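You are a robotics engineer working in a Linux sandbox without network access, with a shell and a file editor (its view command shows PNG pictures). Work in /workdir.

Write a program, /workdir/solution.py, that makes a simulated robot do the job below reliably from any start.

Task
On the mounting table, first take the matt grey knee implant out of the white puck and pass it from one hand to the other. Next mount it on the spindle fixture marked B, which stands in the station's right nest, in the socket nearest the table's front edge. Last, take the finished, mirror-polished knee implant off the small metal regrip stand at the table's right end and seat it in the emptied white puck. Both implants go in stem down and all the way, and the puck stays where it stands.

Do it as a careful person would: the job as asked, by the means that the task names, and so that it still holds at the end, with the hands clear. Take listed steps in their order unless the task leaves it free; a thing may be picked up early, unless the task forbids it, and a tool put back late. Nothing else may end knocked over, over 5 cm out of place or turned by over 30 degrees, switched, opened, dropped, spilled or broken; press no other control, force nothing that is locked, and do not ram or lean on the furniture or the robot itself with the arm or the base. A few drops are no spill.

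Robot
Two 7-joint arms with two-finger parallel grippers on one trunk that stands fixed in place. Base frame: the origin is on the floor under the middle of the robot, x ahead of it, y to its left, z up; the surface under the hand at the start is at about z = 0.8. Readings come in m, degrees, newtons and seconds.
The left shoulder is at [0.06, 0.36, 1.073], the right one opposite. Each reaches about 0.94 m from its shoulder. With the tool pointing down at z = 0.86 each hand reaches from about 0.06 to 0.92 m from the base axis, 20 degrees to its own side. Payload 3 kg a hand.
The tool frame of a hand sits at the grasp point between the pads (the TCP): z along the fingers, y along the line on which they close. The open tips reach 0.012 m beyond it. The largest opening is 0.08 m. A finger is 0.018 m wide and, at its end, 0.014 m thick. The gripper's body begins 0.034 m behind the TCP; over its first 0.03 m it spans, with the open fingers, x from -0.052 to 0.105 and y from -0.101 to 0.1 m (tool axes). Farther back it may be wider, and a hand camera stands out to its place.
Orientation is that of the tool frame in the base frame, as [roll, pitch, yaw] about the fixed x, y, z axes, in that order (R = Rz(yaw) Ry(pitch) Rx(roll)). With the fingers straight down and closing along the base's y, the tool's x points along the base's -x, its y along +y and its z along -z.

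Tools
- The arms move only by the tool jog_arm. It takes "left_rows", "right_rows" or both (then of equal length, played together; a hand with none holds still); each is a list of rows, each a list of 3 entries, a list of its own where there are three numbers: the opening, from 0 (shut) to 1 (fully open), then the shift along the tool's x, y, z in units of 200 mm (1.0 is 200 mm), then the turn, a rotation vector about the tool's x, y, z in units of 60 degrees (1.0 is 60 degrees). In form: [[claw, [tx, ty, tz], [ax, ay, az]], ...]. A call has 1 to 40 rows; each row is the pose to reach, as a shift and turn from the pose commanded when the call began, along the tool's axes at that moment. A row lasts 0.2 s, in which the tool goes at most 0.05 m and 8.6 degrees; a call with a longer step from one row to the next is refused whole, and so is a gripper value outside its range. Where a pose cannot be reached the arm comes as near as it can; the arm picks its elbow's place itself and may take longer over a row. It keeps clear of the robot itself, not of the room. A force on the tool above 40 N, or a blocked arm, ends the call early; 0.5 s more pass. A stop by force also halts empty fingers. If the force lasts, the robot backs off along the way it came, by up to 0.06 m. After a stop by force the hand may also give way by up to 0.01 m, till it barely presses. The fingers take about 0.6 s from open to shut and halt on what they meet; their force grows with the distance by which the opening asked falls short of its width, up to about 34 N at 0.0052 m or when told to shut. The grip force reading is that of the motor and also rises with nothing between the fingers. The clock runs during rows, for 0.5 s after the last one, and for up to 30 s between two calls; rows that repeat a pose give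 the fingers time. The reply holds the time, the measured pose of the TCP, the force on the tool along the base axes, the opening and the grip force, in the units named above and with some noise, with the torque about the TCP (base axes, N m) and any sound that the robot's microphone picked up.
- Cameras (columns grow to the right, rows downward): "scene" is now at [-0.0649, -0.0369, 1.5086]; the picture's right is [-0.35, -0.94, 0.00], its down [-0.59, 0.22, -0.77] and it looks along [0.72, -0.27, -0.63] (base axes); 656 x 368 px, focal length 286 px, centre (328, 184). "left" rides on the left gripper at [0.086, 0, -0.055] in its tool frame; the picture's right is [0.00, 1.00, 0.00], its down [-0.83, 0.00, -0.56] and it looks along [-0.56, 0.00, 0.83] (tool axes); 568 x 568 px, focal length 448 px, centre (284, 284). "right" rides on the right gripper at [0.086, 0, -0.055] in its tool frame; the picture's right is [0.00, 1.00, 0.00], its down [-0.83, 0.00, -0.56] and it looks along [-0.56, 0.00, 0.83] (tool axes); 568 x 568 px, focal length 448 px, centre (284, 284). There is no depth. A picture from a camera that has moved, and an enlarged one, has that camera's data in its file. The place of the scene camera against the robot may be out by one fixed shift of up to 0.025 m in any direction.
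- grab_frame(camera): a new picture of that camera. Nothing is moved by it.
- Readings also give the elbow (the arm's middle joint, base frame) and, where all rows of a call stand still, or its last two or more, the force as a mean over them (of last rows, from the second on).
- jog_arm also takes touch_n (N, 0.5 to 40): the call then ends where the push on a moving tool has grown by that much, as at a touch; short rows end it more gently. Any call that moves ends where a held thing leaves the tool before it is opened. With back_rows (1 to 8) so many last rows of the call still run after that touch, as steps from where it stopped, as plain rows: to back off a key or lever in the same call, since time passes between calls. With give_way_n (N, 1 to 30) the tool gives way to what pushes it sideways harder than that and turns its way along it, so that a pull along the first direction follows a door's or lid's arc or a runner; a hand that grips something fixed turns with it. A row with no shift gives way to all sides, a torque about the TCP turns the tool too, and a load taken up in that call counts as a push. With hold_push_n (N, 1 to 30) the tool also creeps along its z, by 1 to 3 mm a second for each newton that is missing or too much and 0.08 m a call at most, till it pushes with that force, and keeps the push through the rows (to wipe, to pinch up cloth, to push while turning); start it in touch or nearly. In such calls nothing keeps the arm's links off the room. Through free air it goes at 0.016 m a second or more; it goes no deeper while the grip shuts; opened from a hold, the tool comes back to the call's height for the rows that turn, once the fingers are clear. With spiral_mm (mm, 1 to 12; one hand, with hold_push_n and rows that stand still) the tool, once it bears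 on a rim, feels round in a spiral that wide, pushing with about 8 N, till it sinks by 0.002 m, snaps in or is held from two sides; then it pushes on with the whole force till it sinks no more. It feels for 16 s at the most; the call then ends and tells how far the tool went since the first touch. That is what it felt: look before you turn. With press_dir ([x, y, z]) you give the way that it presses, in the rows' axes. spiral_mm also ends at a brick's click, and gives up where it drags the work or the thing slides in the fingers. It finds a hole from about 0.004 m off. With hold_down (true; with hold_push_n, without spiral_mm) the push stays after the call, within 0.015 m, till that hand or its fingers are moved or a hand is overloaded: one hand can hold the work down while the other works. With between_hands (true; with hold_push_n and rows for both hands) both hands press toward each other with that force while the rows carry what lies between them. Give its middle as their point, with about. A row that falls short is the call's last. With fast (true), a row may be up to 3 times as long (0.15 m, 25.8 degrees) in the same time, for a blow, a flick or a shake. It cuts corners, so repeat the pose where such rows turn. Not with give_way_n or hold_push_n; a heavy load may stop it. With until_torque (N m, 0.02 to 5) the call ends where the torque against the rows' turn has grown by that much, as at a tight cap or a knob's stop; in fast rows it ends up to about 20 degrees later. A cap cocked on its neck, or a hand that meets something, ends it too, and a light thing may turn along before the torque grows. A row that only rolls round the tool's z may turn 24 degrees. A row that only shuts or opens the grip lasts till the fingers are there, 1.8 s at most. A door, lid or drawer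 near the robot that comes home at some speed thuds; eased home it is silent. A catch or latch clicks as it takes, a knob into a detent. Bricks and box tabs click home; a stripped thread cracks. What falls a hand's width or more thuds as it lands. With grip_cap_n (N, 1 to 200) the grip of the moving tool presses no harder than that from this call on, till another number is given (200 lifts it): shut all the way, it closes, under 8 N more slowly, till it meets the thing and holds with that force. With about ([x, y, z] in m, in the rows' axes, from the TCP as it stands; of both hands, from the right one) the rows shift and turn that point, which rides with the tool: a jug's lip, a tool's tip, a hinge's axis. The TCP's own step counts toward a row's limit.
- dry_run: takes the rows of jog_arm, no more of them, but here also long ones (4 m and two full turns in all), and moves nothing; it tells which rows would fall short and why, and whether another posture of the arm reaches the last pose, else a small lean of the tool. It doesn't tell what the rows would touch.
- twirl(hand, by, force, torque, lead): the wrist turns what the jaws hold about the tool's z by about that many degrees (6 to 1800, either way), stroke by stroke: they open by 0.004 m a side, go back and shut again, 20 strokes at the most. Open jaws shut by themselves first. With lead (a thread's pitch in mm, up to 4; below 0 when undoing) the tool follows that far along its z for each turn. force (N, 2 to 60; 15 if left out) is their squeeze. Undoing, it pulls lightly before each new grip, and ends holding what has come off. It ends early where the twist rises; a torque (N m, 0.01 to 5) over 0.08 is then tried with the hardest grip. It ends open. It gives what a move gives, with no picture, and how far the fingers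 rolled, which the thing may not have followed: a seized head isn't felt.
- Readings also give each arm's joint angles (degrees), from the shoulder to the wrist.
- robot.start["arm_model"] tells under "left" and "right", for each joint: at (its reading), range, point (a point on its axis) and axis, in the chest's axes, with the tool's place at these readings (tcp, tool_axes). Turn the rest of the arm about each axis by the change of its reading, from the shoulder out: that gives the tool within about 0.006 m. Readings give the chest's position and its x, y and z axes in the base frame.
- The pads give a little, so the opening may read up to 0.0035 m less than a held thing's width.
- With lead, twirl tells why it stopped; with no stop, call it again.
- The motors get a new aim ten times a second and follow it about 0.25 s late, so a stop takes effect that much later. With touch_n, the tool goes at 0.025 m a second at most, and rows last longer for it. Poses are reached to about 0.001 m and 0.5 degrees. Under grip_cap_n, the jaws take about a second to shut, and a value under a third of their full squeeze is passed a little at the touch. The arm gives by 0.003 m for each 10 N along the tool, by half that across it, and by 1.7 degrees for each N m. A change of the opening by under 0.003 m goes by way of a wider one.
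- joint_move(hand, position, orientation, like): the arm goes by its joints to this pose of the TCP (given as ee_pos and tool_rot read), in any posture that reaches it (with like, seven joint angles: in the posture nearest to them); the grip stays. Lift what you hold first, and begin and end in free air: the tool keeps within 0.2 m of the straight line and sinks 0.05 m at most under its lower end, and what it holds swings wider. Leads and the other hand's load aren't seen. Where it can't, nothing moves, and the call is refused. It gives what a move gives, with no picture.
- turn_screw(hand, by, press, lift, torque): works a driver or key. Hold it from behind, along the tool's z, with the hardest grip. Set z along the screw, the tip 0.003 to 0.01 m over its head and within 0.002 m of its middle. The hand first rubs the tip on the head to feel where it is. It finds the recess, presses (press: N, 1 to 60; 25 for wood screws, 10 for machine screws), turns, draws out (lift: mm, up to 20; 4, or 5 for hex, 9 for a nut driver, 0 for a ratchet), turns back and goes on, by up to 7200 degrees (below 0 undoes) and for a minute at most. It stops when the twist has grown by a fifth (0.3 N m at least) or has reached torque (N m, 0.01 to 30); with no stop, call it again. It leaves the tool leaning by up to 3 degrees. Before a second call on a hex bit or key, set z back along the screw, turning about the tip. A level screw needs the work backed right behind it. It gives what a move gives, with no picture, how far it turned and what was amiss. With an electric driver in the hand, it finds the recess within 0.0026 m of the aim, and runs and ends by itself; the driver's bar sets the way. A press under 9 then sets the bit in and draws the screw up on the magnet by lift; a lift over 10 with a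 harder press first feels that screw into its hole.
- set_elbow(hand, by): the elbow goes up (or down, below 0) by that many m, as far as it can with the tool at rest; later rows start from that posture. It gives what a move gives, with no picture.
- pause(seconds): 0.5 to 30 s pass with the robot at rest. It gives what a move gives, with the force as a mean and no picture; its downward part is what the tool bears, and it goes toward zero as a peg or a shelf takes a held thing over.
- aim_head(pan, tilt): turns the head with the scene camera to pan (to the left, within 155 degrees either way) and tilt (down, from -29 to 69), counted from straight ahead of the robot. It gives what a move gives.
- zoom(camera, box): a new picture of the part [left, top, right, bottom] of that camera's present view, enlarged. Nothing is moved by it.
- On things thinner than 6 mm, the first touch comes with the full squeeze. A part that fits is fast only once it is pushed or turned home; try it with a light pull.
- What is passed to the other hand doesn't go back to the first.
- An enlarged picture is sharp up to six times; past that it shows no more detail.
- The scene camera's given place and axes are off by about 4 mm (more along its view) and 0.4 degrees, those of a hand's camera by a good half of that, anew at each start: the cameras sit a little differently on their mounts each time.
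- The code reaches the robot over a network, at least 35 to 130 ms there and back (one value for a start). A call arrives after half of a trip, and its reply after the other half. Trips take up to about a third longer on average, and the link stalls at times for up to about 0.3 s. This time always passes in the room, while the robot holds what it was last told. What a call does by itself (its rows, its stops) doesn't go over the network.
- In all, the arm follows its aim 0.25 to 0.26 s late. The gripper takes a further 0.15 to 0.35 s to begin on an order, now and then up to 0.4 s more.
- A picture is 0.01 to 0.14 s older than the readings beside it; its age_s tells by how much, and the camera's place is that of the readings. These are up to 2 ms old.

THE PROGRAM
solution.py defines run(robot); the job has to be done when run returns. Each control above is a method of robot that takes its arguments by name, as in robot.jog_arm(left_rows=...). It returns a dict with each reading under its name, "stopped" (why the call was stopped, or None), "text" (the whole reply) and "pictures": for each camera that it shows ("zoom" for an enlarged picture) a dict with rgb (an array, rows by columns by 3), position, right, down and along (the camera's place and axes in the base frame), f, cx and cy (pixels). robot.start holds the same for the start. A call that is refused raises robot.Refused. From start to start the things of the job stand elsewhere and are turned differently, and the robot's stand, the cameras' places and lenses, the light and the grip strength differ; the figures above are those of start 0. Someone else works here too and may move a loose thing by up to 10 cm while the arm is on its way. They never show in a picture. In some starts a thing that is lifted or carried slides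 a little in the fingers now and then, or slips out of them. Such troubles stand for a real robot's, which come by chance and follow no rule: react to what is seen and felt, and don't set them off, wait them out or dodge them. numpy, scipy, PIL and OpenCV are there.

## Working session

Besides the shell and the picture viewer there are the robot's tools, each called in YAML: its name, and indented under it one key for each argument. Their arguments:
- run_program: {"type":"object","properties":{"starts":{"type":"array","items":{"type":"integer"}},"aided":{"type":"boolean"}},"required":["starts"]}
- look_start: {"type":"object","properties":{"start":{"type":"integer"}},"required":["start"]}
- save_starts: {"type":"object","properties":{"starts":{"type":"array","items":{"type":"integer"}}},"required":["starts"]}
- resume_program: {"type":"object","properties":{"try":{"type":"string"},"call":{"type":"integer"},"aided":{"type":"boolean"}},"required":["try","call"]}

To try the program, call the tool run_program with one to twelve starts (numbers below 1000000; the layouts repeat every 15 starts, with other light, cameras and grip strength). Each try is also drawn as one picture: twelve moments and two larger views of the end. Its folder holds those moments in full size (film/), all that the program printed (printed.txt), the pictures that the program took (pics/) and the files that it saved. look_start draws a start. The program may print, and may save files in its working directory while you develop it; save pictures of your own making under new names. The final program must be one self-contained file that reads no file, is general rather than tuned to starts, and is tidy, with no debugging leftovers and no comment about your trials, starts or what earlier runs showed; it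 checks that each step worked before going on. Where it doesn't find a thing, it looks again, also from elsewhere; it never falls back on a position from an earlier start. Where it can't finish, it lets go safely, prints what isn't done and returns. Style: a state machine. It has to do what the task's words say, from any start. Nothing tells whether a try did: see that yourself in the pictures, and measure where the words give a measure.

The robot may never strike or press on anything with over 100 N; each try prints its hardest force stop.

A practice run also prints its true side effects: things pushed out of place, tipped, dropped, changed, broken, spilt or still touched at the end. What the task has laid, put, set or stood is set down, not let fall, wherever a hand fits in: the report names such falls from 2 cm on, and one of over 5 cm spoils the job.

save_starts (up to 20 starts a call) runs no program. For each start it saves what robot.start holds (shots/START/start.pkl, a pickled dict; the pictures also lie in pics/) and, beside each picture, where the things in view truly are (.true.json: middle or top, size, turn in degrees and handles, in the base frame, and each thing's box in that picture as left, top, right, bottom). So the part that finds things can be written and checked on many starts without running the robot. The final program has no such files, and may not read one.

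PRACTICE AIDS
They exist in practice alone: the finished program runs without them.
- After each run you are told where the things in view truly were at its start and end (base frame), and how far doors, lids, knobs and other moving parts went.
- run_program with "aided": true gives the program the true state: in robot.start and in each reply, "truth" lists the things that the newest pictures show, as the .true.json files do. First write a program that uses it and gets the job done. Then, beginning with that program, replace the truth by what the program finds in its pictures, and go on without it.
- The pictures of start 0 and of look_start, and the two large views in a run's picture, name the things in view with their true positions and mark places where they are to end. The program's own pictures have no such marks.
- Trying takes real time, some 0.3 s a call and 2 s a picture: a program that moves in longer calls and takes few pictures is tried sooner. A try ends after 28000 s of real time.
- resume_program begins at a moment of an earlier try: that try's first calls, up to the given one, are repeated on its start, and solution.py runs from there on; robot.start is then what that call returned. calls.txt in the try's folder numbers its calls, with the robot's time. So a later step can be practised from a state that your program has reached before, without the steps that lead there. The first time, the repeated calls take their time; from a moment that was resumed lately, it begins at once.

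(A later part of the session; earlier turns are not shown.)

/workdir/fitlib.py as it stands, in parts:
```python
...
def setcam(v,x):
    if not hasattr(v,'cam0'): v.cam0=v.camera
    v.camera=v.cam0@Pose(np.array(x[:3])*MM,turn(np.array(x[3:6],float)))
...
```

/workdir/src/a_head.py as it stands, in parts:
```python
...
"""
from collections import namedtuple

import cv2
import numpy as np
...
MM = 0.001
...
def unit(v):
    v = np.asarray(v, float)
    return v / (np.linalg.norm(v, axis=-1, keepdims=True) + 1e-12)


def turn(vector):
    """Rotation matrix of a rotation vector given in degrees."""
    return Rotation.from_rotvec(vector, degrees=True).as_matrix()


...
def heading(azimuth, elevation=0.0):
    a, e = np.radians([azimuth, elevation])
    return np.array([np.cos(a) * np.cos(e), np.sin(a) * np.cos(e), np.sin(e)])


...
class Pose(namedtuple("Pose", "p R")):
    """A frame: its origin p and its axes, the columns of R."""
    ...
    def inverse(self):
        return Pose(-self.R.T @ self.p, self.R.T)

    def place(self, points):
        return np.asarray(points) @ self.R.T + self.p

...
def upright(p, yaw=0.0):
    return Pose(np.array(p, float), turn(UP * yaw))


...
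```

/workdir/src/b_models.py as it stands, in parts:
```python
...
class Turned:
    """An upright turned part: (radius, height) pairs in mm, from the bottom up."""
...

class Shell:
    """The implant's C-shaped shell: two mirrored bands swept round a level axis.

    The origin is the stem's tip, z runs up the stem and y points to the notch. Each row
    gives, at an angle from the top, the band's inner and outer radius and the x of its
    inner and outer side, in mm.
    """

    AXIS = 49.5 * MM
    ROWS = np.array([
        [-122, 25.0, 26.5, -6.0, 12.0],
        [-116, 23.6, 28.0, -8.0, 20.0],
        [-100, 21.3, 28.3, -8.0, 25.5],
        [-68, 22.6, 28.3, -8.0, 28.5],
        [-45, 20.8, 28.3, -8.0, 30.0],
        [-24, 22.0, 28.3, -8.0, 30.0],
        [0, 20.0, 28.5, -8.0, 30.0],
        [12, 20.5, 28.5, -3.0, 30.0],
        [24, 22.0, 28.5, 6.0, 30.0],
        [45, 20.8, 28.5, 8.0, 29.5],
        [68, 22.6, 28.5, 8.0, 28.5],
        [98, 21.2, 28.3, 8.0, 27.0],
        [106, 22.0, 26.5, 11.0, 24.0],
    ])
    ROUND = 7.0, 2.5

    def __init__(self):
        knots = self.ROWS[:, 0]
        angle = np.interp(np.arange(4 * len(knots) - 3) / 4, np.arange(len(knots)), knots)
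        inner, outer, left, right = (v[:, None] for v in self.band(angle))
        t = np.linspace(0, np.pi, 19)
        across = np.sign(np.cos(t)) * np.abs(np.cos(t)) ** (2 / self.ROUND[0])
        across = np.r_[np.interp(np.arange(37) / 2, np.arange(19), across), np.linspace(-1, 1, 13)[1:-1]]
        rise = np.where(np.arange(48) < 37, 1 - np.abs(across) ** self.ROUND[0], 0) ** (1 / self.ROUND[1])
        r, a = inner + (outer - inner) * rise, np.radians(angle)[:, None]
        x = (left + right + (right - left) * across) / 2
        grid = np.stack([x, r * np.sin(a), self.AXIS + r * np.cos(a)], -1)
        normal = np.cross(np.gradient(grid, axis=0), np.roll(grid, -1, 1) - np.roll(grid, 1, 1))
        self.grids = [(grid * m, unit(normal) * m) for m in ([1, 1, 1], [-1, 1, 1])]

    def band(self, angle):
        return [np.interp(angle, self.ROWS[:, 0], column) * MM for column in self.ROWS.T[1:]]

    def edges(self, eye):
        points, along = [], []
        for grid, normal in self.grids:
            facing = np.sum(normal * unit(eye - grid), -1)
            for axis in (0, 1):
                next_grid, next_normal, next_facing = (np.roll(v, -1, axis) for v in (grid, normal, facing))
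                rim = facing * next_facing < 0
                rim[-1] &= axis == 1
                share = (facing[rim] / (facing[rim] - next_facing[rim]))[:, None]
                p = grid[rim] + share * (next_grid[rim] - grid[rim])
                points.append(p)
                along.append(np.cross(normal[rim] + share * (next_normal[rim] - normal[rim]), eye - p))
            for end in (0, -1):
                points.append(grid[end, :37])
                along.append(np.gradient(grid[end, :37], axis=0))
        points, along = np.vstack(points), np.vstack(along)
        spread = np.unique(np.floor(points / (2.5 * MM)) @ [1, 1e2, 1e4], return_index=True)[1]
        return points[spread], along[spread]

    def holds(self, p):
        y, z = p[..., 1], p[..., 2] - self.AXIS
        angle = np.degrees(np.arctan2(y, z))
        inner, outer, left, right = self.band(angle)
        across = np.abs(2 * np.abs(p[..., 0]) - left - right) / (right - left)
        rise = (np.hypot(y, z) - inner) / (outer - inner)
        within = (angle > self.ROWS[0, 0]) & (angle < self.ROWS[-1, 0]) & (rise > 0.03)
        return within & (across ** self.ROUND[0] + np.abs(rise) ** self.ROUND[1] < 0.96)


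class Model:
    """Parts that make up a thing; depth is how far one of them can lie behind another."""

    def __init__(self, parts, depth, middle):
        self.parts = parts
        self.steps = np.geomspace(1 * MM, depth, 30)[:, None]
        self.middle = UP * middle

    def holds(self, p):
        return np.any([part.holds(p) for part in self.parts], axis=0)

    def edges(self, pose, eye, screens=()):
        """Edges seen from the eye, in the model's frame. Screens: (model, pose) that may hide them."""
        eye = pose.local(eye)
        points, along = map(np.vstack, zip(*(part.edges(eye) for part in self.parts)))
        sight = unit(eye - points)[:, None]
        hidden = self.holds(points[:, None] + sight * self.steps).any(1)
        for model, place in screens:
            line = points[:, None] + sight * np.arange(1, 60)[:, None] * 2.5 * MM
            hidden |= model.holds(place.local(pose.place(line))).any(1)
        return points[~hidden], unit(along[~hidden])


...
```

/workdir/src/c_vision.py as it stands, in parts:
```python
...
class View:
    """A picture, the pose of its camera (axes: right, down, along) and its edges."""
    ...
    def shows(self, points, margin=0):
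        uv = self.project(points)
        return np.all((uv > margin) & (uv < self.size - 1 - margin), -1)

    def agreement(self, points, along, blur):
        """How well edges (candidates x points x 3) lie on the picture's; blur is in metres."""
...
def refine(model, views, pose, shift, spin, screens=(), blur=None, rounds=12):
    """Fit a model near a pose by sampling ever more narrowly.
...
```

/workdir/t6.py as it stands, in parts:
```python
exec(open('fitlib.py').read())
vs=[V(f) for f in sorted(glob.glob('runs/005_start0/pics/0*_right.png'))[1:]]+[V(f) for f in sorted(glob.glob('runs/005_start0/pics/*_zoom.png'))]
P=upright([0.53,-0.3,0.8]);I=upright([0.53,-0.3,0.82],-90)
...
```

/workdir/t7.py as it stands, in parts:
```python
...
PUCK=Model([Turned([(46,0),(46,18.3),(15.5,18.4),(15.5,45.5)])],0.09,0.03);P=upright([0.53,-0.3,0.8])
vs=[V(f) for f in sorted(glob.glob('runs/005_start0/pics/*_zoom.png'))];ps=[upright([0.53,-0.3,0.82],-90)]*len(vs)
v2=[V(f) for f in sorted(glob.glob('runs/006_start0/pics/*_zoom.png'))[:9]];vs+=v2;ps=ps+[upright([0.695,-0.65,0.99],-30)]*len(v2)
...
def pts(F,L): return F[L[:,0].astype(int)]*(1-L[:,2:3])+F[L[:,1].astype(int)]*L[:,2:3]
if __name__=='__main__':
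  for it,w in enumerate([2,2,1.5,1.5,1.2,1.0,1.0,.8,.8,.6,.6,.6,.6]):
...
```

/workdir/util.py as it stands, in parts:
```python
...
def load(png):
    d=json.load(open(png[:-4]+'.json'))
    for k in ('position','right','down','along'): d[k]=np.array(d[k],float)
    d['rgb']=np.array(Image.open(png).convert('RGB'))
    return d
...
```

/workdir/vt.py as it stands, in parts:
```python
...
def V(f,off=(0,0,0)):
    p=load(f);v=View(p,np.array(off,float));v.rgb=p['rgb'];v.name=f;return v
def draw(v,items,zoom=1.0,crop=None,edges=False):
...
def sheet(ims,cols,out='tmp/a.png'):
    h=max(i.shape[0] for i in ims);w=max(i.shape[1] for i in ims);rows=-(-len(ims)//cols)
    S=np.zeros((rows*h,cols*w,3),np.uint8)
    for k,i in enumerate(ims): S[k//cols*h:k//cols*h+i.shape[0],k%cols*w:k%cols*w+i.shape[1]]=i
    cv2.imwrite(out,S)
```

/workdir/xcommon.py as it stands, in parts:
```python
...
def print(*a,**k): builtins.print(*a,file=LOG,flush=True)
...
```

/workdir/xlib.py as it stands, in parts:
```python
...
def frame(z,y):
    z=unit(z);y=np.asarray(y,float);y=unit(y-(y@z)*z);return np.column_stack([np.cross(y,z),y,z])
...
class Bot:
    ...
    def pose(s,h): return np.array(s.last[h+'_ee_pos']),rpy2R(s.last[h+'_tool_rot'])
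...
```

View /workdir/tmp/a.png

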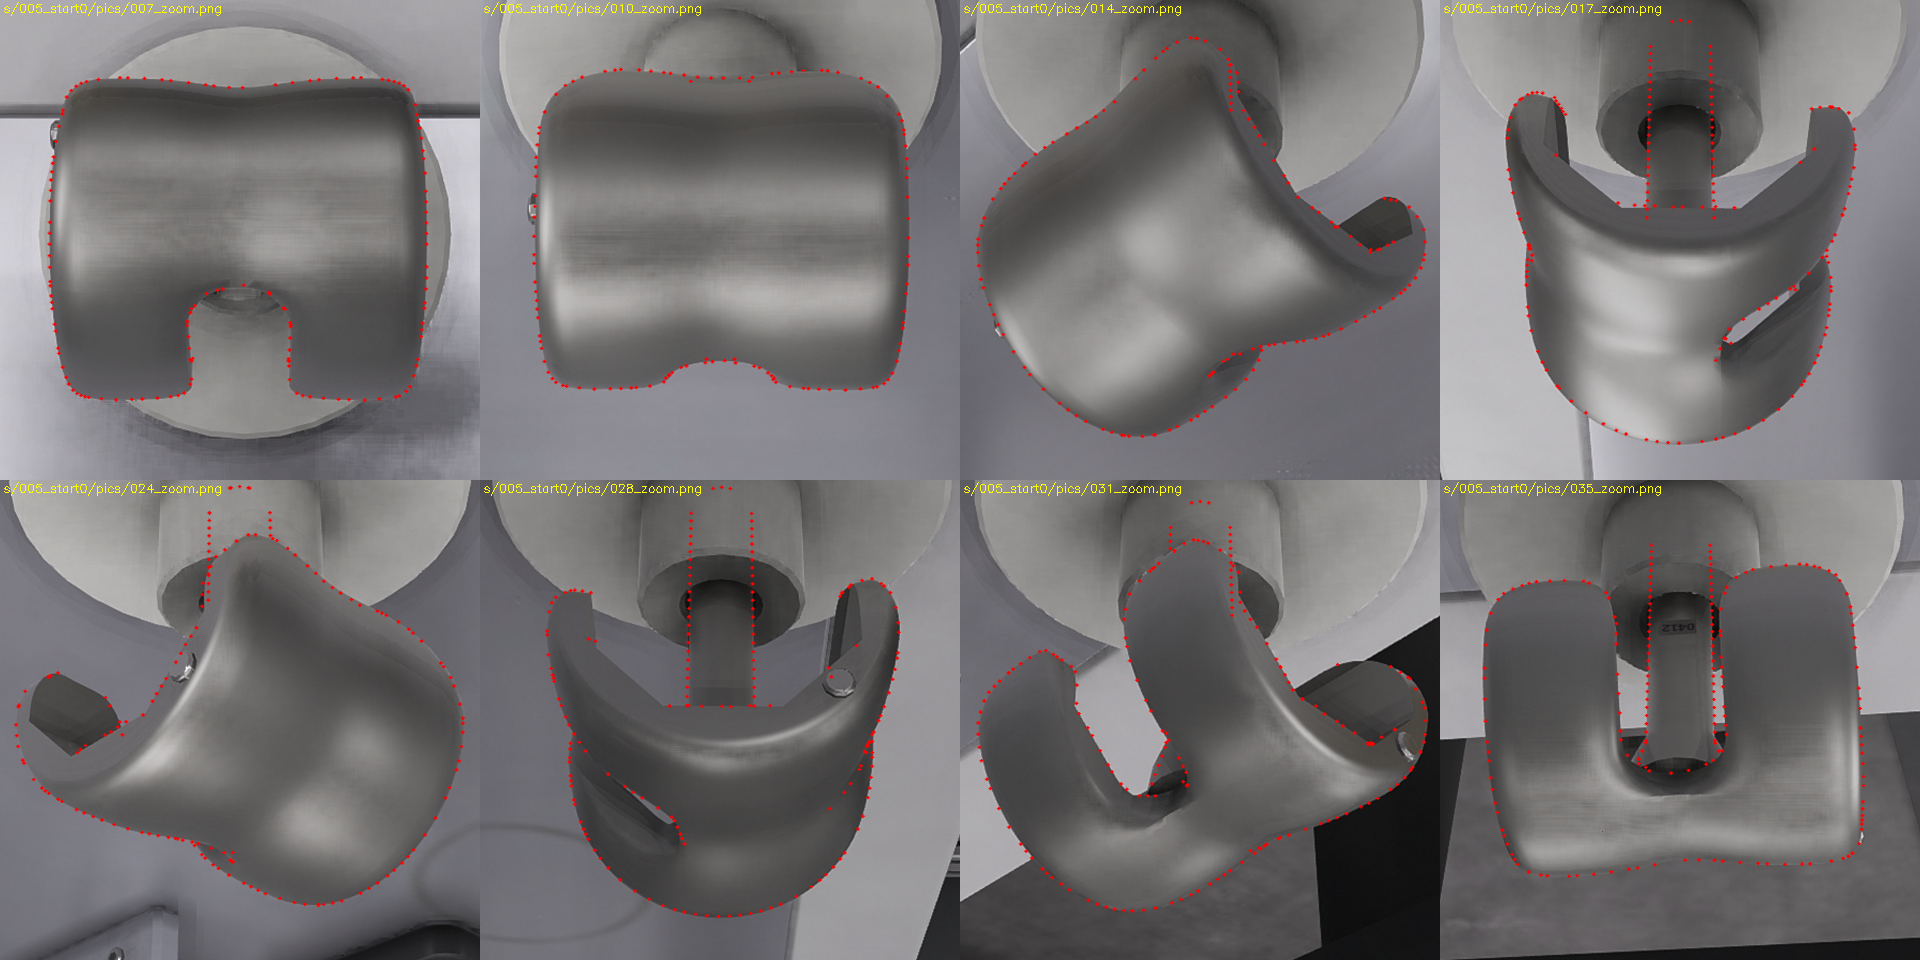

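```bash
cd /workdir && python3 - <<'EOF'
import re
s=open('src/b_models.py').read()
a=s.index('class Shell:');b=s.index('class Model:')
new='''class Shell:
    """The implant's C-shaped shell: two mirrored bands swept round a level axis.

    The origin is the stem's tip, z runs up the stem and y points to the notch. Each row
    gives, at an angle from the top, the band's inner and outer radius and the x of its
    inner and outer side. The crown is how far the outside falls short, against x. In mm.
    """

    AXIS = 48.7 * MM
    ROWS = np.array([
        [-121.6, 23.9, 26.6, -6.0, 15.4],
        [-117.2, 23.4, 28.4, -6.0, 19.6],
        [-110.5, 23.1, 28.4, -6.0, 24.8],
        [-100.0, 21.6, 28.7, -6.0, 28.3],
        [-85.0, 21.4, 28.7, -6.0, 30.2],
        [-68.0, 22.6, 28.7, -6.0, 30.2],
        [-57.0, 20.8, 28.8, -6.0, 30.2],
        [-45.0, 20.5, 28.8, -6.0, 30.2],
        [-34.0, 20.8, 28.8, -6.0, 30.2],
        [-24.0, 21.6, 28.9, -6.0, 30.2],
        [-12.0, 20.1, 29.0, -6.0, 30.2],
        [0.0, 19.8, 29.1, -6.0, 30.2],
        [13.0, 20.3, 28.9, -5.3, 30.2],
        [17.0, 20.9, 28.7, 3.9, 30.2],
        [24.0, 21.7, 28.5, 7.2, 30.1],
        [34.0, 20.6, 28.5, 8.4, 30.1],
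        [45.0, 20.2, 28.4, 8.4, 30.1],
        [57.0, 20.6, 28.4, 8.4, 30.0],
        [68.0, 22.3, 28.4, 8.4, 29.9],
        [84.0, 21.2, 28.4, 8.6, 29.9],
        [94.6, 21.5, 28.0, 9.5, 28.7],
        [104.4, 22.4, 26.4, 13.2, 24.7],
    ])
    CROWN = np.array([[0, 3, 7, 11, 16, 22, 30], [1.6, 1.5, 0.95, 0.5, 0, -0.2, 0.5]]) * MM
    SQUARENESS = 11.5, 3.2

    def __init__(self):
        knots = self.ROWS[:, 0]
        angle = np.interp(np.arange(3 * len(knots) - 2) / 3, np.arange(len(knots)), knots)[:, None]
        inner, outer, left, right = self.band(angle)
        over, under = np.cos(np.linspace(0, np.pi, 37)), np.linspace(-1, 1, 13)[1:-1]
        x = (left + right + (right - left) * np.r_[over, under]) / 2
        rise = np.r_[(1 - np.abs(over) ** self.SQUARENESS[0]) ** (1 / self.SQUARENESS[1]), 0 * under]
        r, a = inner + (outer - np.interp(np.abs(x), *self.CROWN) - inner) * rise, np.radians(angle)
        grid = np.stack([x, r * np.sin(a), self.AXIS + r * np.cos(a)], -1)
        normal = np.cross(np.gradient(grid, axis=0), np.roll(grid, -1, 1) - np.roll(grid, 1, 1))
        self.grids = [(grid * m, unit(normal) * m) for m in ([1, 1, 1], [-1, 1, 1])]

    def band(self, angle):
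        return [np.interp(angle, self.ROWS[:, 0], column) * MM for column in self.ROWS.T[1:]]

    def edges(self, eye):
        points, along = [], []
        for grid, normal in self.grids:
            facing = np.sum(normal * unit(eye - grid), -1)
            for axis in (0, 1):
                next_grid, next_normal, next_facing = (np.roll(v, -1, axis) for v in (grid, normal, facing))
                rim = facing * next_facing < 0
                rim[-1] &= axis == 1
                share = (facing[rim] / (facing[rim] - next_facing[rim]))[:, None]
                p = grid[rim] + share * (next_grid[rim] - grid[rim])
                points.append(p)
                along.append(np.cross(normal[rim] + share * (next_normal[rim] - normal[rim]), eye - p))
            for end in (grid[0], grid[-1]):
                points.append(end)
                along.append(np.roll(end, -1, 0) - np.roll(end, 1, 0))
        points, along = np.vstack(points), np.vstack(along)
        spread = np.unique(np.floor(points / (2 * MM)) @ [1, 1e2, 1e4], return_index=True)[1]
        return points[spread], along[spread]

    def holds(self, p):
        x, y, z = np.abs(p[..., 0]), p[..., 1], p[..., 2] - self.AXIS
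        angle = np.degrees(np.arctan2(y, z))
        inner, outer, left, right = self.band(angle)
        across = np.abs(2 * x - left - right) / (right - left)
        rise = (np.hypot(y, z) - inner) / (outer - np.interp(x, *self.CROWN) - inner)
        within = (angle > self.ROWS[0, 0]) & (angle < self.ROWS[-1, 0]) & (rise > 0.04)
        return within & (across ** self.SQUARENESS[0] + np.abs(rise) ** self.SQUARENESS[1] < 0.93)


'''
open('src/b_models.py','w').write(s[:a]+new+s[b:])
EOF
cat > t8.py <<'EOF'
exec(open('fitlib.py').read())
C0=[0.31,1.23,-2.97,-0.12,-0.19,-0.13]
ims=[]
for f in('runs/005_start0/pics/020_right.png','runs/006_start0/pics/004_right.png'):
    v=V(f);im=v.rgb[360:568,:,::-1].astype(float);im=np.clip(255*(im/255)**0.55,0,255).astype(np.uint8)
    a=np.hstack([im[:,:160],im[:,408:]]);a=cv2.resize(a,None,fx=5,fy=5,interpolation=cv2.INTER_CUBIC)[100:960]
    ims.append(a)
sheet(ims[:1],1)
EOF
python3 t8.py; grep -c . runs/005_start0/calls.txt; head -c 600 runs/005_start0/calls.txt
```

```text
33
1 2.3 s jog_arm
2 3.7 s jog_arm
3 5.3 s pause
4 7.5 s jog_arm
5 7.7 s grab_frame
6 7.8 s zoom
7 10.1 s jog_arm
8 10.2 s grab_frame
9 10.3 s zoom
10 12.8 s jog_arm
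11 12.9 s grab_frame
12 13.1 s zoom
13 16.7 s jog_arm
14 16.8 s grab_frame
15 17.0 s zoom
16 20.7 s jog_arm
17 20.8 s grab_frame
18 20.9 s zoom
19 23.6 s jog_arm
20 23.7 s grab_frame
21 23.9 s zoom
22 26.4 s jog_arm
23 26.5 s grab_frame
24 26.7 s zoom
25 29.1 s jog_arm
26 29.3 s grab_frame
27 29.4 s zoom
28 31.7 s jog_arm
29 31.8 s grab_frame
30 32.0 s zoom
31 35.6 s jog_arm
32 35.8 s grab_frame
33 35.9 s zoom
```

View /workdir/tmp/a.png

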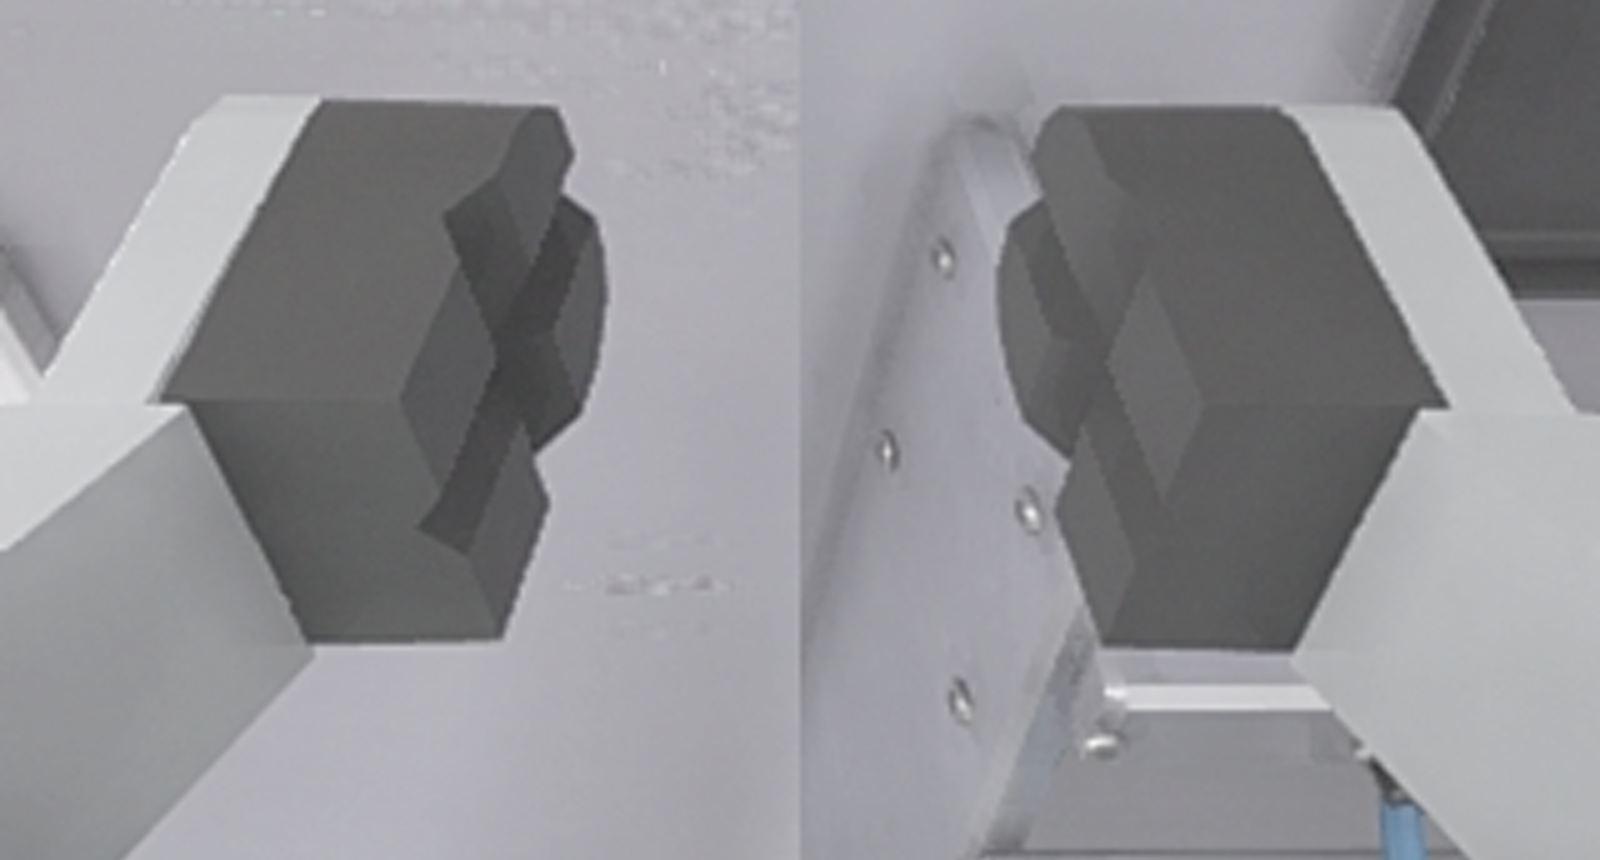

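```bash
cd /workdir && cat > t9.py <<'EOF'
exec(open('fitlib.py').read())
C0=[0.31,1.23,-2.97,-0.12,-0.19,-0.13]
st=pickle.load(open('shots/0/start.pkl','rb'))
tool=Pose(np.array(st['right_ee_pos']),Rotation.from_euler('xyz',st['right_tool_rot'],degrees=True).as_matrix())
v=View(st['pictures']['right']);m=tool.inverse()@v.camera;print(m.p*1000,np.round(m.R,4).tolist(),st['pictures']['right'].keys())
MOUNT=Pose(np.array([85.64,0,-54.63])*MM,m.R)
cam=MOUNT@Pose(np.array(C0[:3])*MM,turn(np.array(C0[3:])))
Ls=[(162,402),(310,115),(323,99),(540,104),(558,110),(574,152),(563,193),(595,215),(608,290),(582,412),(536,455),(550,503),(504,637),(309,643),(188,403),(400,402),(222,97),(45,382),(315,657),(125,858),(186,135)]
Rs=[(1449,405),(1300,125),(1280,107),(1065,106),(1050,115),(1033,157),(1044,197),(1010,222),(997,297),(1022,417),(1070,461),(1056,510),(1102,645),(1294,652),(1420,408),(1205,405),(1397,108),(1577,410),(1293,662),(1482,858),(1425,150)]
def ray(X,Y):
    u=(X+.5)/5-.5 if X<800 else 408+(X-800+.5)/5-.5;w=360+(Y+100+.5)/5-.5
    return cam.R@np.r_[(np.array([u,w])-v.centre)/v.f,1]
def on(d,ax,val): return (cam.p+d*(val*MM-cam.p[ax])/d[ax])*1000
for a,b in zip(Ls,Rs):
    a,b=ray(*a),ray(*b)
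    print('x=8.75',on(a,0,8.75),on(b,0,8.75),' y=40',on(a,1,-40),on(b,1,40),' x=-8.75',on(a,0,-8.75),on(b,0,-8.75))
EOF
python3 t9.py
```

```text
[ 85.5  -0.1 -54.2] [[0.0, -0.8272, -0.5619], [1.0, 0.0002, -0.0003], [0.0003, -0.5619, 0.8272]] dict_keys(['position', 'right', 'down', 'along', 'f', 'cx', 'cy', 'age_s', 'rgb'])
x=8.75 [  8.75 -48.91  -5.36] [ 8.75 49.49 -5.06]  y=40 [ 22.79 -40.   -14.85] [ 23.71  40.   -15.23]  x=-8.75 [ -8.75 -60.02   6.47] [-8.75 60.59  6.84]
x=8.75 [  8.75 -49.05   8.91] [ 8.75 49.36  8.78]  y=40 [ 22.97 -40.    -3.32] [23.54 40.   -3.92]  x=-8.75 [ -8.75 -60.19  23.96] [-8.75 60.42 23.8 ]
x=8.75 [  8.75 -48.85   9.82] [ 8.75 48.88  9.8 ]  y=40 [ 22.71 -40.    -2.35] [22.93 40.   -2.56]  x=-8.75 [ -8.75 -59.94  25.08] [-8.75 59.85 25.05]
x=8.75 [  8.75 -39.08   9.58] [ 8.75 39.36  9.81]  y=40 [  6.95 -40.    11.15] [ 7.47 40.   10.93]  x=-8.75 [ -8.75 -47.98  24.78] [-8.75 48.17 25.06]
x=8.75 [  8.75 -38.17   9.24] [ 8.75 38.53  9.3 ]  y=40 [  5.07 -40.    12.42] [ 5.76 40.   11.88]  x=-8.75 [ -8.75 -46.86  24.37] [-8.75 47.15 24.43]
x=8.75 [  8.75 -36.73   6.91] [ 8.75 37.05  6.96]  y=40 [  1.89 -40.    12.63] [ 2.53 40.   12.16]  x=-8.75 [ -8.75 -45.08  21.51] [-8.75 45.34 21.58]
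x=8.75 [  8.75 -36.5    4.72] [ 8.75 36.86  4.83]  y=40 [  1.38 -40.    10.66] [ 2.09 40.   10.21]  x=-8.75 [ -8.75 -44.81  18.82] [-8.75 45.11 18.96]
x=8.75 [  8.75 -34.78   3.58] [ 8.75 35.02  3.53]  y=40 [ -2.78 -40.    12.71] [-2.38 40.   12.33]  x=-8.75 [ -8.75 -42.7   17.43] [-8.75 42.85 17.37]
x=8.75 [  8.75 -33.1   -0.15] [ 8.75 33.37 -0.19]  y=40 [ -7.27 -40.    11.76] [-6.81 40.   11.36]  x=-8.75 [ -8.75 -40.64  12.86] [-8.75 40.83 12.81]
x=8.75 [  8.75 -32.41  -5.72] [ 8.75 32.71 -5.66]  y=40 [ -9.24 -40.     6.35] [-8.69 40.    6.07]  x=-8.75 [ -8.75 -39.79   6.02] [-8.75 40.02  6.11]
x=8.75 [  8.75 -33.59  -7.56] [ 8.75 33.96 -7.52]  y=40 [ -5.92 -40.     1.93] [-5.16 40.    1.5 ]  x=-8.75 [ -8.75 -41.24   3.77] [-8.75 41.56  3.82]
x=8.75 [  8.75 -32.41  -9.53] [ 8.75 32.79 -9.53]  y=40 [ -9.23 -40.     1.65] [-8.46 40.    1.18]  x=-8.75 [ -8.75 -39.8    1.35] [-8.75 40.12  1.36]
x=8.75 [  8.75 -32.37 -14.67] [  8.75  32.78 -14.67]  y=40 [ -9.34 -40.    -4.61] [-8.5  40.   -5.08]  x=-8.75 [ -8.75 -39.75  -4.94] [-8.75 40.1  -4.94]
x=8.75 [  8.75 -39.21 -14.91] [  8.75  39.47 -14.9 ]  y=40 [  7.19 -40.   -14.05] [  7.7   40.   -14.32]  x=-8.75 [ -8.75 -48.13  -5.24] [-8.75 48.31 -5.22]
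x=8.75 [  8.75 -47.88  -5.4 ] [ 8.75 48.3  -5.2 ]  y=40 [ 21.43 -40.   -13.96] [ 22.16  40.   -14.29]  x=-8.75 [ -8.75 -58.75   6.42] [-8.75 59.13  6.67]
x=8.75 [  8.75 -39.64  -5.32] [ 8.75 39.99 -5.1 ]  y=40 [  8.05 -40.    -4.84] [ 8.74 40.   -5.09]  x=-8.75 [ -8.75 -48.65   6.52] [-8.75 48.95  6.79]
x=8.75 [  8.75 -53.4    9.92] [ 8.75 54.05  9.76]  y=40 [ 28.1  -40.    -6.97] [29.03 40.   -7.9 ]  x=-8.75 [ -8.75 -65.52  25.2 ] [-8.75 66.18 25.  ]
x=8.75 [  8.75 -53.92  -4.5 ] [ 8.75 54.36 -5.26]  y=40 [ 28.65 -40.   -18.18] [ 29.35  40.   -19.21]  x=-8.75 [ -8.75 -66.16   7.53] [-8.75 66.56  6.6 ]
x=8.75 [  8.75 -38.79 -15.42] [  8.75  39.29 -15.25]  y=40 [  6.34 -40.   -14.1 ] [  7.34  40.   -14.48]  x=-8.75 [ -8.75 -47.61  -5.86] [-8.75 48.09 -5.66]
x=8.75 [  8.75 -42.25 -22.13] [  8.75  42.83 -21.76]  y=40 [ 12.85 -40.   -24.01] [ 13.91  40.   -24.15]  x=-8.75 [ -8.75 -51.86 -14.08] [ -8.75  52.43 -13.63]
x=8.75 [  8.75 -54.02   7.77] [ 8.75 54.23  7.42]  y=40 [ 28.76 -40.    -9.15] [29.21 40.   -9.79]  x=-8.75 [ -8.75 -66.29  22.57] [-8.75 66.4  22.14]
```

```bash
cd /workdir && python3 - <<'EOF'
s=open('src/b_models.py').read()
a=s.index('class Shell:')
s=s[:a]+'''class Wire:
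    """Edges that are always in view: a line through corners given in mm."""

    def __init__(self, corners, step=1.0):
        corners = np.array(corners, float)
        points, along = [], []
        for a, b in zip(corners, corners[1:]):
            count = max(1, round(np.linalg.norm(b - a) / step))
            points += [a + (b - a) * (i + 0.5) / count for i in range(count)]
            along += [b - a] * count
        self.line = np.array(points) * MM, np.array(along)

    def edges(self, eye):
        return self.line

    def holds(self, p):
        return np.zeros(p.shape[:-1], bool)


class Box:
    """A box between two corners given in mm."""

    def __init__(self, low, high, step=5.0):
        self.low, self.high = np.array([low, high]) * MM
        corners = list(product(*zip(low, high)))
        lines = [Wire(pair, step).line for pair in combinations(corners, 2) if np.sum(np.equal(*pair)) == 2]
        self.lines = tuple(map(np.vstack, zip(*lines)))

    def edges(self, eye):
        return self.lines

    def holds(self, p):
        return np.all((p > self.low + 0.2 * MM) & (p < self.high - 0.2 * MM), -1)


'''+s[a:]
a=s.index('STEM = ')
s=s[:a]+'''def pads(gap):
    """The outline of the two pads as the hand's own camera sees it, in the tool frame."""
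    outline = np.array([
        (8.75, 8.1, -5.3), (8.75, 9.2, -5.2), (8.75, 9.2, 8.85), (8.0, 9.3, 10.4), (7.2, 0, 11.05),
        (5.4, 0, 12.15), (2.2, 0, 12.4), (1.7, 0, 10.4), (-2.6, 0, 12.5), (-7.0, 0, 11.55),
        (-8.75, 0, 6.05), (-5.5, 0, 1.7), (-8.75, 0, 1.35), (-8.75, 0, -4.95), (-8.75, 8.2, -5.2),
        (8.75, 8.1, -5.3)]) + [0, gap / MM / 2, 0]
    return Model([Wire(outline), Wire(outline * [1, -1, 1])], 0.01, 0)


STEM = Turned([(4.5, 0), (6, 1.5), (6, 58), (9, 69)], rings=[(4.5, 0)])
IMPLANT = Model([Shell(), STEM], 0.07, 0.055)
'''
open('src/b_models.py','w').write(s)
s=open('src/a_head.py').read().replace("from collections import namedtuple\n","from collections import namedtuple\nfrom itertools import combinations, product\n")
open('src/a_head.py','w').write(s)
EOF
cat >> fitlib.py <<'EOF'
MOUNT=Pose(np.array([85.64,0,-54.63])*MM,np.array([[0,-0.8272,-0.5619],[1,0,0],[0,-0.5619,0.8272]]))
def calib(pic,gap=0.08):
    v=View(pic);tool=v.camera@MOUNT.inverse()
    fit=refine(pads(gap),[v],tool,[0.004]*3,[0,0,0],rounds=16)
    return v.camera.R.T@(tool.p-fit.pose.p),fit.score
EOF
cat > t10.py <<'EOF'
exec(open('fitlib.py').read())
for n in list(range(30))+[39,54,1000,1009,1014]:
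    st=pickle.load(open(f'shots/{n}/start.pkl','rb'))
    o=[calib(st['pictures'][h],st[h+'_finger_gap']) for h in('left','right')]
    print(n,o[0][0]*1000,round(o[0][1],2),o[1][0]*1000,round(o[1][1],2))
for f in sorted(glob.glob('runs/006_start0/pics/*_[lr]*.png')): o=calib(load(f));print(f[-14:],o[0]*1000,round(o[1],2))
EOF
time python3 t10.py
```

```text
0 [-0.32  1.34 -2.78] 0.76 [-0.1   1.45 -2.93] 0.74
1 [-2.91 -0.05  0.72] 0.76 [-2.21  1.65 -6.89] 0.77
2 [ 1.35  1.32 -2.69] 0.81 [-0.93 -0.1  -0.39] 0.75
3 [0.69 0.41 2.64] 0.75 [-1.64  0.01 -0.01] 0.71
4 [-0.34 -2.97 -1.84] 0.72 [1.13 2.19 2.2 ] 0.72
5 [-1.15  2.38 -3.23] 0.74 [-1.1   0.89  4.67] 0.75
6 [ 0.9  -0.69  6.24] 0.6 [ 1.18 -1.88 -1.46] 0.74
7 [-1.65  2.06 -1.16] 0.74 [-0.6  -1.71  3.12] 0.7
8 [-0.92 -0.12 -0.86] 0.68 [0.68 0.14 1.46] 0.66
9 [ 0.25 -1.01 -0.38] 0.73 [-2.01 -0.56  0.95] 0.75
10 [-1.65  0.33  3.34] 0.71 [0.23 0.58 3.01] 0.71
11 [-0.3  -1.3  -4.19] 0.77 [-0.24  0.9   1.78] 0.71
12 [-1.56 -2.02  1.47] 0.77 [0.84 0.53 3.14] 0.7
13 [-1.72 -0.64  1.88] 0.75 [-0.76 -1.77 -4.36] 0.76
14 [0.35 0.14 3.19] 0.71 [-0.57  0.75 -0.97] 0.77
15 [-3.26  2.08  3.  ] 0.72 [-1.14 -1.59  4.52] 0.68
16 [-0.69 -0.15 -0.39] 0.71 [ 1.28  1.13 -0.59] 0.57
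17 [-0.92 -0.04  0.88] 0.75 [-0.93 -0.64 -0.74] 0.71
18 [-0.57  0.8   1.83] 0.76 [ 1.09  0.76 -0.88] 0.72
19 [-2.41  1.33  1.32] 0.61 [ 0.69  0.97 -2.41] 0.71
20 [ 0.09  0.97 -4.39] 0.79 [3.83 1.46 3.53] 0.72
21 [-0.26 -0.74  4.21] 0.67 [-0.62 -0.28  1.97] 0.75
22 [ 2.28 -1.24 -2.35] 0.74 [-1.31 -0.36 -0.19] 0.77
23 [-1.4  -0.75  3.4 ] 0.73 [-1.72 -0.98 -0.56] 0.74
24 [-4.26 -0.83  0.4 ] 0.69 [-1.17  0.94 -2.75] 0.7
25 [-1.18  1.57 -1.23] 0.78 [ 0.56 -0.09 -1.64] 0.75
26 [ 0.15  1.37 -1.2 ] 0.74 [ 0.59 -0.13  0.55] 0.77
27 [ 1.02 -1.18  0.29] 0.6 [ 3.06 -0.1  -3.54] 0.68
28 [-1.16 -0.17  2.05] 0.67 [-0.81 -1.18 -2.44] 0.67
29 [-0.21 -1.36 -0.77] 0.74 [ 1.44  1.94 -1.57] 0.74
39 [-2.17 -0.57  1.96] 0.69 [-1.28 -2.02  0.34] 0.71
54 [-0.53  0.36 -3.33] 0.79 [-1.12 -0.14 -2.58] 0.78
1000 [0.92 2.56 0.13] 0.71 [-0.15 -0.06  2.03] 0.75
1009 [0.08 0.6  2.02] 0.69 [0.73 2.33 3.53] 0.73
1014 [ 2.16 -1.63  3.8 ] 0.75 [ 1.36 -0.54  0.62] 0.67
s/000_left.png [-0.32  1.34 -2.78] 0.76
/000_right.png [-0.1   1.41 -3.03] 0.74
/004_right.png [-0.1   1.42 -3.03] 0.75
/007_right.png [-0.12  1.48 -2.99] 0.68
/010_right.png [-0.11  1.48 -2.97] 0.66
/014_right.png [-0.13  1.4  -3.01] 0.68
/017_right.png [-0.12  1.41 -3.02] 0.65
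/021_right.png [-0.12  1.44 -3.01] 0.7
/024_right.png [-0.1   1.42 -3.04] 0.75
/028_right.png [-0.13  1.42 -3.01] 0.72
/031_right.png [-0.11  1.41 -3.02] 0.69
s/039_left.png [-0.32  1.33 -2.76] 0.76
s/043_left.png [-0.32  1.31 -2.79] 0.66
s/046_left.png [-0.32  1.33 -2.73] 0.75
s/050_left.png [-0.33  1.31 -2.74] 0.69
real	0m30.370s
user	0m27.243s
sys	0m2.090s
```

```bash
cd /workdir && cat > t11.py <<'EOF'
exec(open('fitlib.py').read())
C0=[0.31,1.23,-2.97,-0.12,-0.19,-0.13]
vs=[V(f) for f in sorted(glob.glob('runs/005_start0/pics/0*_right.png'))[1:]]+[V(f) for f in sorted(glob.glob('runs/005_start0/pics/*_zoom.png'))]
for v in vs:setcam(v,C0)
P=upright([0.53,-0.3,0.8]);I=upright([0.53,-0.3,0.82],-90)
def ringmap(vs,pose,rs,zs,screens,blur=0.0003,at=(0,0)):
    S=np.zeros((len(zs),len(rs)))
    r0,z0=np.mean(rs),np.mean(zs)
    for v in vs:
        m=Model([Turned([(0.1,-500),(0.1,-498)],rings=[(r0,z0)],at=at,step=r0/12)],0.01,0);Pn,T=m.edges(pose,v.camera.p,screens)
        k=(Pn[:,2]>-.4)&v.shows(pose.place(Pn),5);Pn,T=Pn[k],T[k]
        if len(Pn)<3: continue
        c=np.array(at)*MM
        cand=np.array([np.c_[c+(Pn[:,:2]-c)*r/r0,np.full(len(Pn),z*MM)] for z in zs for r in rs])
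        S+=v.agreement(pose.place(cand),T@pose.R.T,blur).reshape(S.shape)/len(Pn)/len(vs)
    from scipy.ndimage import maximum_filter
    pk=np.argwhere((S==maximum_filter(S,3))&(S>0.6*S.max()))
    return sorted([(round(float(S[i,j]),2),round(float(rs[j]),1),round(float(zs[i]),1)) for i,j in pk])[::-1][:4]
if __name__=='__main__':
  sc=[(IMPLANT,I),(Model([Turned([(44,0),(44,16),(14,16.1),(14,43)])],.1,0),P)]
  A=np.arange
  for rs,zs in((A(43,48,.2),A(-2,4,.25)),(A(42,48,.2),A(14,21,.25)),(A(13,17,.2),A(15,21,.25)),(A(13,17,.2),A(42,48,.25)),(A(6,10,.2),A(42,48,.25))): print(ringmap(vs,P,rs,zs,sc))
  vs=[V(f'runs/006_start0/pics/{n}.png',np.array([-0.32,1.33,-2.77])*MM) for n in('039_left','043_left','046_left','050_left','040_zoom','044_zoom','047_zoom','051_zoom')]
  F=upright([0.845,-0.01,1.03])
  for rs,zs in((A(10,14,.2),A(20,28,.25)),(A(6,10,.2),A(20,28,.25)),(A(10,15,.2),A(-10,0,.25))): print('sock',ringmap(vs,F,rs,zs,()))
  for rs,zs in((A(70,90,.5),A(-45,-25,.5)),(A(70,90,.5),A(-65,-45,.5)),(A(70,90,.5),A(-100,-65,.5)),(A(15,25,.5),A(-20,20,.5)),(A(36,46,.5),A(140,160,.5))): print('ax',ringmap(vs,F,rs,zs,(),at=(55,0)))
  sheet([draw(v,[],480,(F.p+[0.03,0,0],0.17)) for v in vs[4:]],4)
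EOF
time python3 t11.py
```

```text
[(0.51, 45.8, 2.2), (0.44, 46.8, 3.8), (0.42, 47.0, -0.5)]
[(0.74, 45.8, 18.5), (0.55, 44.4, 20.2)]
[(0.47, 16.0, 20.2), (0.38, 16.4, 16.2)]
[(0.48, 15.0, 46.2), (0.39, 15.8, 45.0)]
[(0.31, 7.8, 46.0)]
sock [(0.54, 12.4, 24.5), (0.51, 11.6, 25.5), (0.37, 10.0, 23.5)]
sock [(0.55, 6.6, 24.8), (0.51, 7.6, 25.8), (0.38, 9.8, 23.5), (0.34, 9.8, 25.0)]
sock [(0.27, 12.4, -2.0), (0.23, 12.6, -0.5)]
ax [(0.39, 70.5, -30.5), (0.31, 81.0, -31.5), (0.29, 79.5, -30.5)]
ax [(0.23, 82.0, -56.0), (0.23, 81.0, -50.5), (0.22, 80.0, -59.0), (0.2, 79.5, -53.0)]
ax [(0.18, 82.0, -100.0), (0.17, 82.0, -95.0), (0.17, 81.0, -94.5), (0.17, 81.0, -97.5)]
ax [(0.29, 22.0, -12.0), (0.24, 20.0, -10.5)]
ax [(0.17, 39.5, 151.5)]
real	0m10.977s
user	0m10.413s
sys	0m0.658s
```

View /workdir/tmp/a.png

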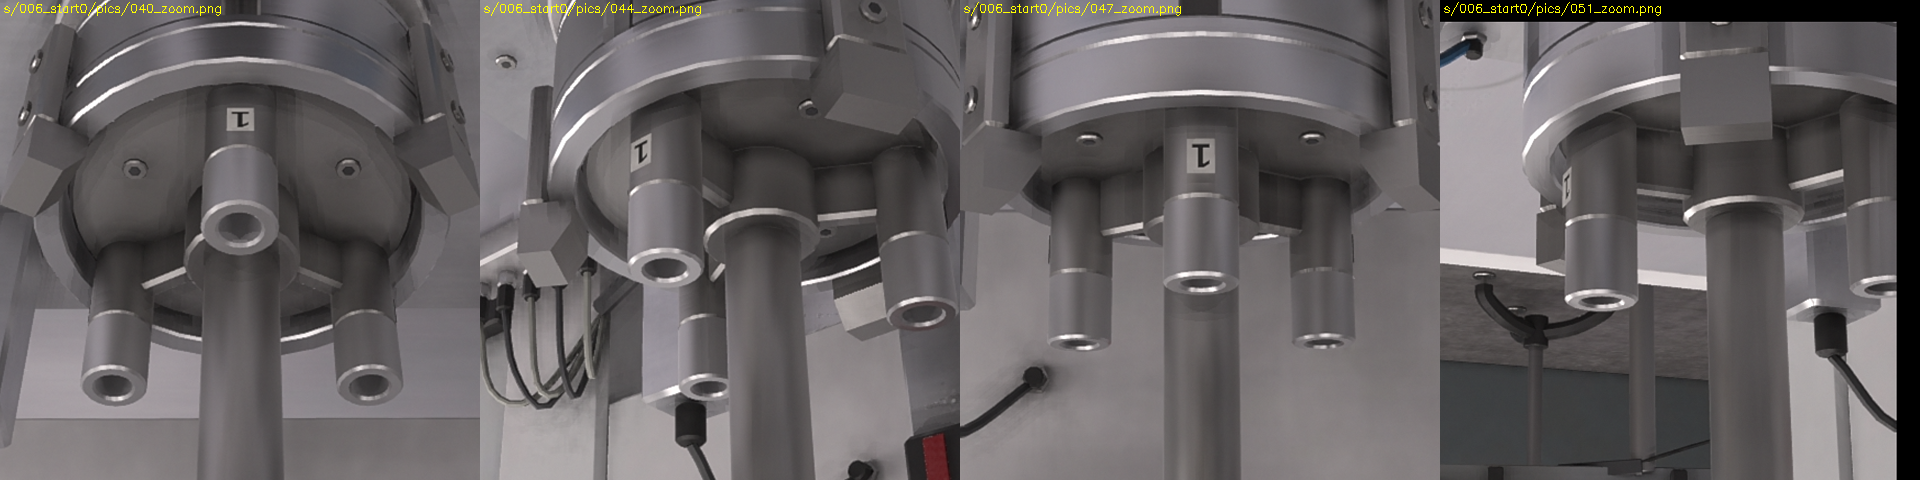

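```bash
cd /workdir && cat >> src/b_models.py <<'EOF'

PUCK = Model([Turned([(46, 0), (46, 18.5), (44.5, 20), (16, 20.1), (16, 45), (15, 46)],
                     rings=[(46, 1.5), (46, 18.5), (15.3, 45.8), (7.8, 46)])], 0.09, 0.03)

# A fixture's origin is on its spindle, level with the floor of its sockets.
SOCKETS = [55 * heading(a)[:2] for a in (180, 60, -60)]
FIXTURE = Model([Turned([(12, -30), (12, -2), (12.5, -1.9), (12.5, 25), (11.5, 26)],
                        rings=[(12.5, -2), (12.3, 24.8), (7.3, 25.5)], at=at) for at in SOCKETS]
                + [Turned([(12.5, -10), (12.5, 90)], step=4)], 0.12, 0.01)

# The station's origin is that of its right fixture; the other one stands to the left of it.
STATION = Model([Turned([(81, -115), (81, -31), (12.5, -30.9), (12.5, 150), (41, 150.1), (41, 265)],
                        rings=[(81, -31), (41, 150), (41, 265)], at=(0, y), step=8) for y in (0, 320)], 0.2, 0)

# The regrip stand's origin is the floor of its socket, on the top plate.
STAND = Model([Box((-74, -41, -19), (31, 36, 0)), Box((-72, -36, -175), (15, 31, -19), 8),
               Box((-120, -82, -190), (80, 77, -175), 8)], 0.25, -0.05)
EOF
cat > t12.py <<'EOF'
exec(open('fitlib.py').read())
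def tr(n,name):
    for c in('scene','right','left'):
        for t in json.load(open(f'shots/{n}/pics/000_{c}.true.json'))['things']:
            if t['name']==name: return np.array(t.get('centre',t.get('top')))
for n in range(15):
    st=pickle.load(open(f'shots/{n}/start.pkl','rb'))
    print(n,st['left_ee_pos'],st['left_tool_rot'],st['right_ee_pos'],st['right_tool_rot'],st['head pan, tilt'],tr(n,'white puck socket'),tr(n,'spindle fixture'),st['left_finger_gap'])
ims=[]
for f,fx in(('runs/019_start0/pics/002_scene.png',[0.9,-0.01,1.03]),):
    v=V(f);fx=np.array(fx)
    ims.append(draw(v,[(STATION,upright(fx)),(PUCK,upright([.53,-.3,.8])),(STAND,upright(fx+[-.205,-.64,-.04]))],2.5))
sheet(ims,1)
EOF
time python3 t12.py
```

```text
0 [0.4842, -0.0299, 1.2791] [-180.0, 0.0, 180.0] [0.44, -0.4424, 1.254] [-180.0, 0.0, 180.0] [-20.5, 39.4] [ 0.53 -0.3   0.82] [ 0.9  -0.01  1.19] 0.08
1 [0.41, -0.0238, 1.3471] [180.0, 0.0, -180.0] [0.4547, -0.4797, 1.3309] [180.0, 0.0, 180.0] [-11.9, 31.4] [ 0.47 -0.3   0.82] None 0.0802
2 [0.3329, -0.0449, 1.3515] [-180.0, 0.0, -180.0] [0.3905, -0.4206, 1.3178] [-180.0, 0.0, -180.0] [-13.9, 40.9] [ 0.58 -0.3   0.82] None 0.0801
3 [0.4043, -0.0713, 1.2621] [-180.0, 0.0, 180.0] [0.3979, -0.4106, 1.3122] [180.0, 0.0, -180.0] [-7.0, 34.6] [ 0.45 -0.3   0.82] None 0.08
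4 [0.4796, -0.0727, 1.2682] [-180.0, 0.0, -180.0] [0.4491, -0.5297, 1.3319] [-180.0, 0.0, -180.0] [-17.7, 40.9] [ 0.45 -0.3   0.82] [ 0.85 -0.01  1.19] 0.0803
5 [0.4093, -0.0336, 1.3275] [180.0, 0.0, -180.0] [0.3736, -0.3637, 1.2977] [180.0, 0.0, -180.0] [-21.4, 34.2] [ 0.51 -0.3   0.82] None 0.0801
6 [0.4842, 0.0321, 1.2823] [-180.0, 0.0, 180.0] [0.3932, -0.3627, 1.3334] [180.0, 0.0, 180.0] [-15.8, 40.7] [ 0.55 -0.25  0.82] [0.8  0.04 1.19] 0.0799
7 [0.559, 0.0297, 1.2429] [180.0, 0.0, -180.0] [0.3759, -0.4583, 1.2626] [180.0, 0.0, 180.0] [-28.6, 31.1] [ 0.54 -0.25  0.82] [0.9  0.04 1.19] 0.08
8 [0.4105, -0.007, 1.3228] [-180.0, 0.0, 180.0] [0.4212, -0.484, 1.291] [-180.0, 0.0, -180.0] [-20.6, 39.8] [ 0.43 -0.35  0.82] [ 0.8  -0.06  1.19] 0.0801
9 [0.3306, -0.0592, 1.3451] [180.0, 0.0, 180.0] [0.2634, -0.4076, 1.3121] [-180.0, 0.0, -180.0] [-23.4, 43.8] [ 0.41 -0.3   0.82] None 0.08
10 [0.5594, 0.0155, 1.2507] [180.0, 0.0, 180.0] [0.3396, -0.3898, 1.3296] [180.0, 0.0, 180.0] [-3.7, 40.1] [ 0.59 -0.25  0.82] [0.85 0.04 1.19] 0.0797
11 [0.4104, -0.012, 1.3269] [180.0, 0.0, -180.0] [0.3041, -0.4643, 1.2765] [-180.0, 0.0, -180.0] [-16.5, 32.4] [ 0.45 -0.3   0.82] None 0.08
12 [0.403, -0.0783, 1.287] [-180.0, 0.0, -180.0] [0.384, -0.4294, 1.3443] [180.0, 0.0, 180.0] [-30.6, 32.7] None [ 0.8  -0.01  1.19] 0.0799
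13 [0.5226, 0.0059, 1.2791] [-180.0, 0.0, -180.0] [0.4008, -0.4239, 1.2906] [-180.0, 0.0, -180.0] [-7.9, 28.5] [ 0.56 -0.3   0.82] [ 0.9  -0.01  1.19] 0.08
14 [0.4849, -0.0145, 1.302] [180.0, 0.0, -180.0] [0.4084, -0.5283, 1.2773] [180.0, 0.0, 180.0] [-25.9, 34.0] [ 0.45 -0.3   0.82] [ 0.8  -0.01  1.19] 0.0798
real	0m1.652s
user	0m1.217s
sys	0m0.356s
```

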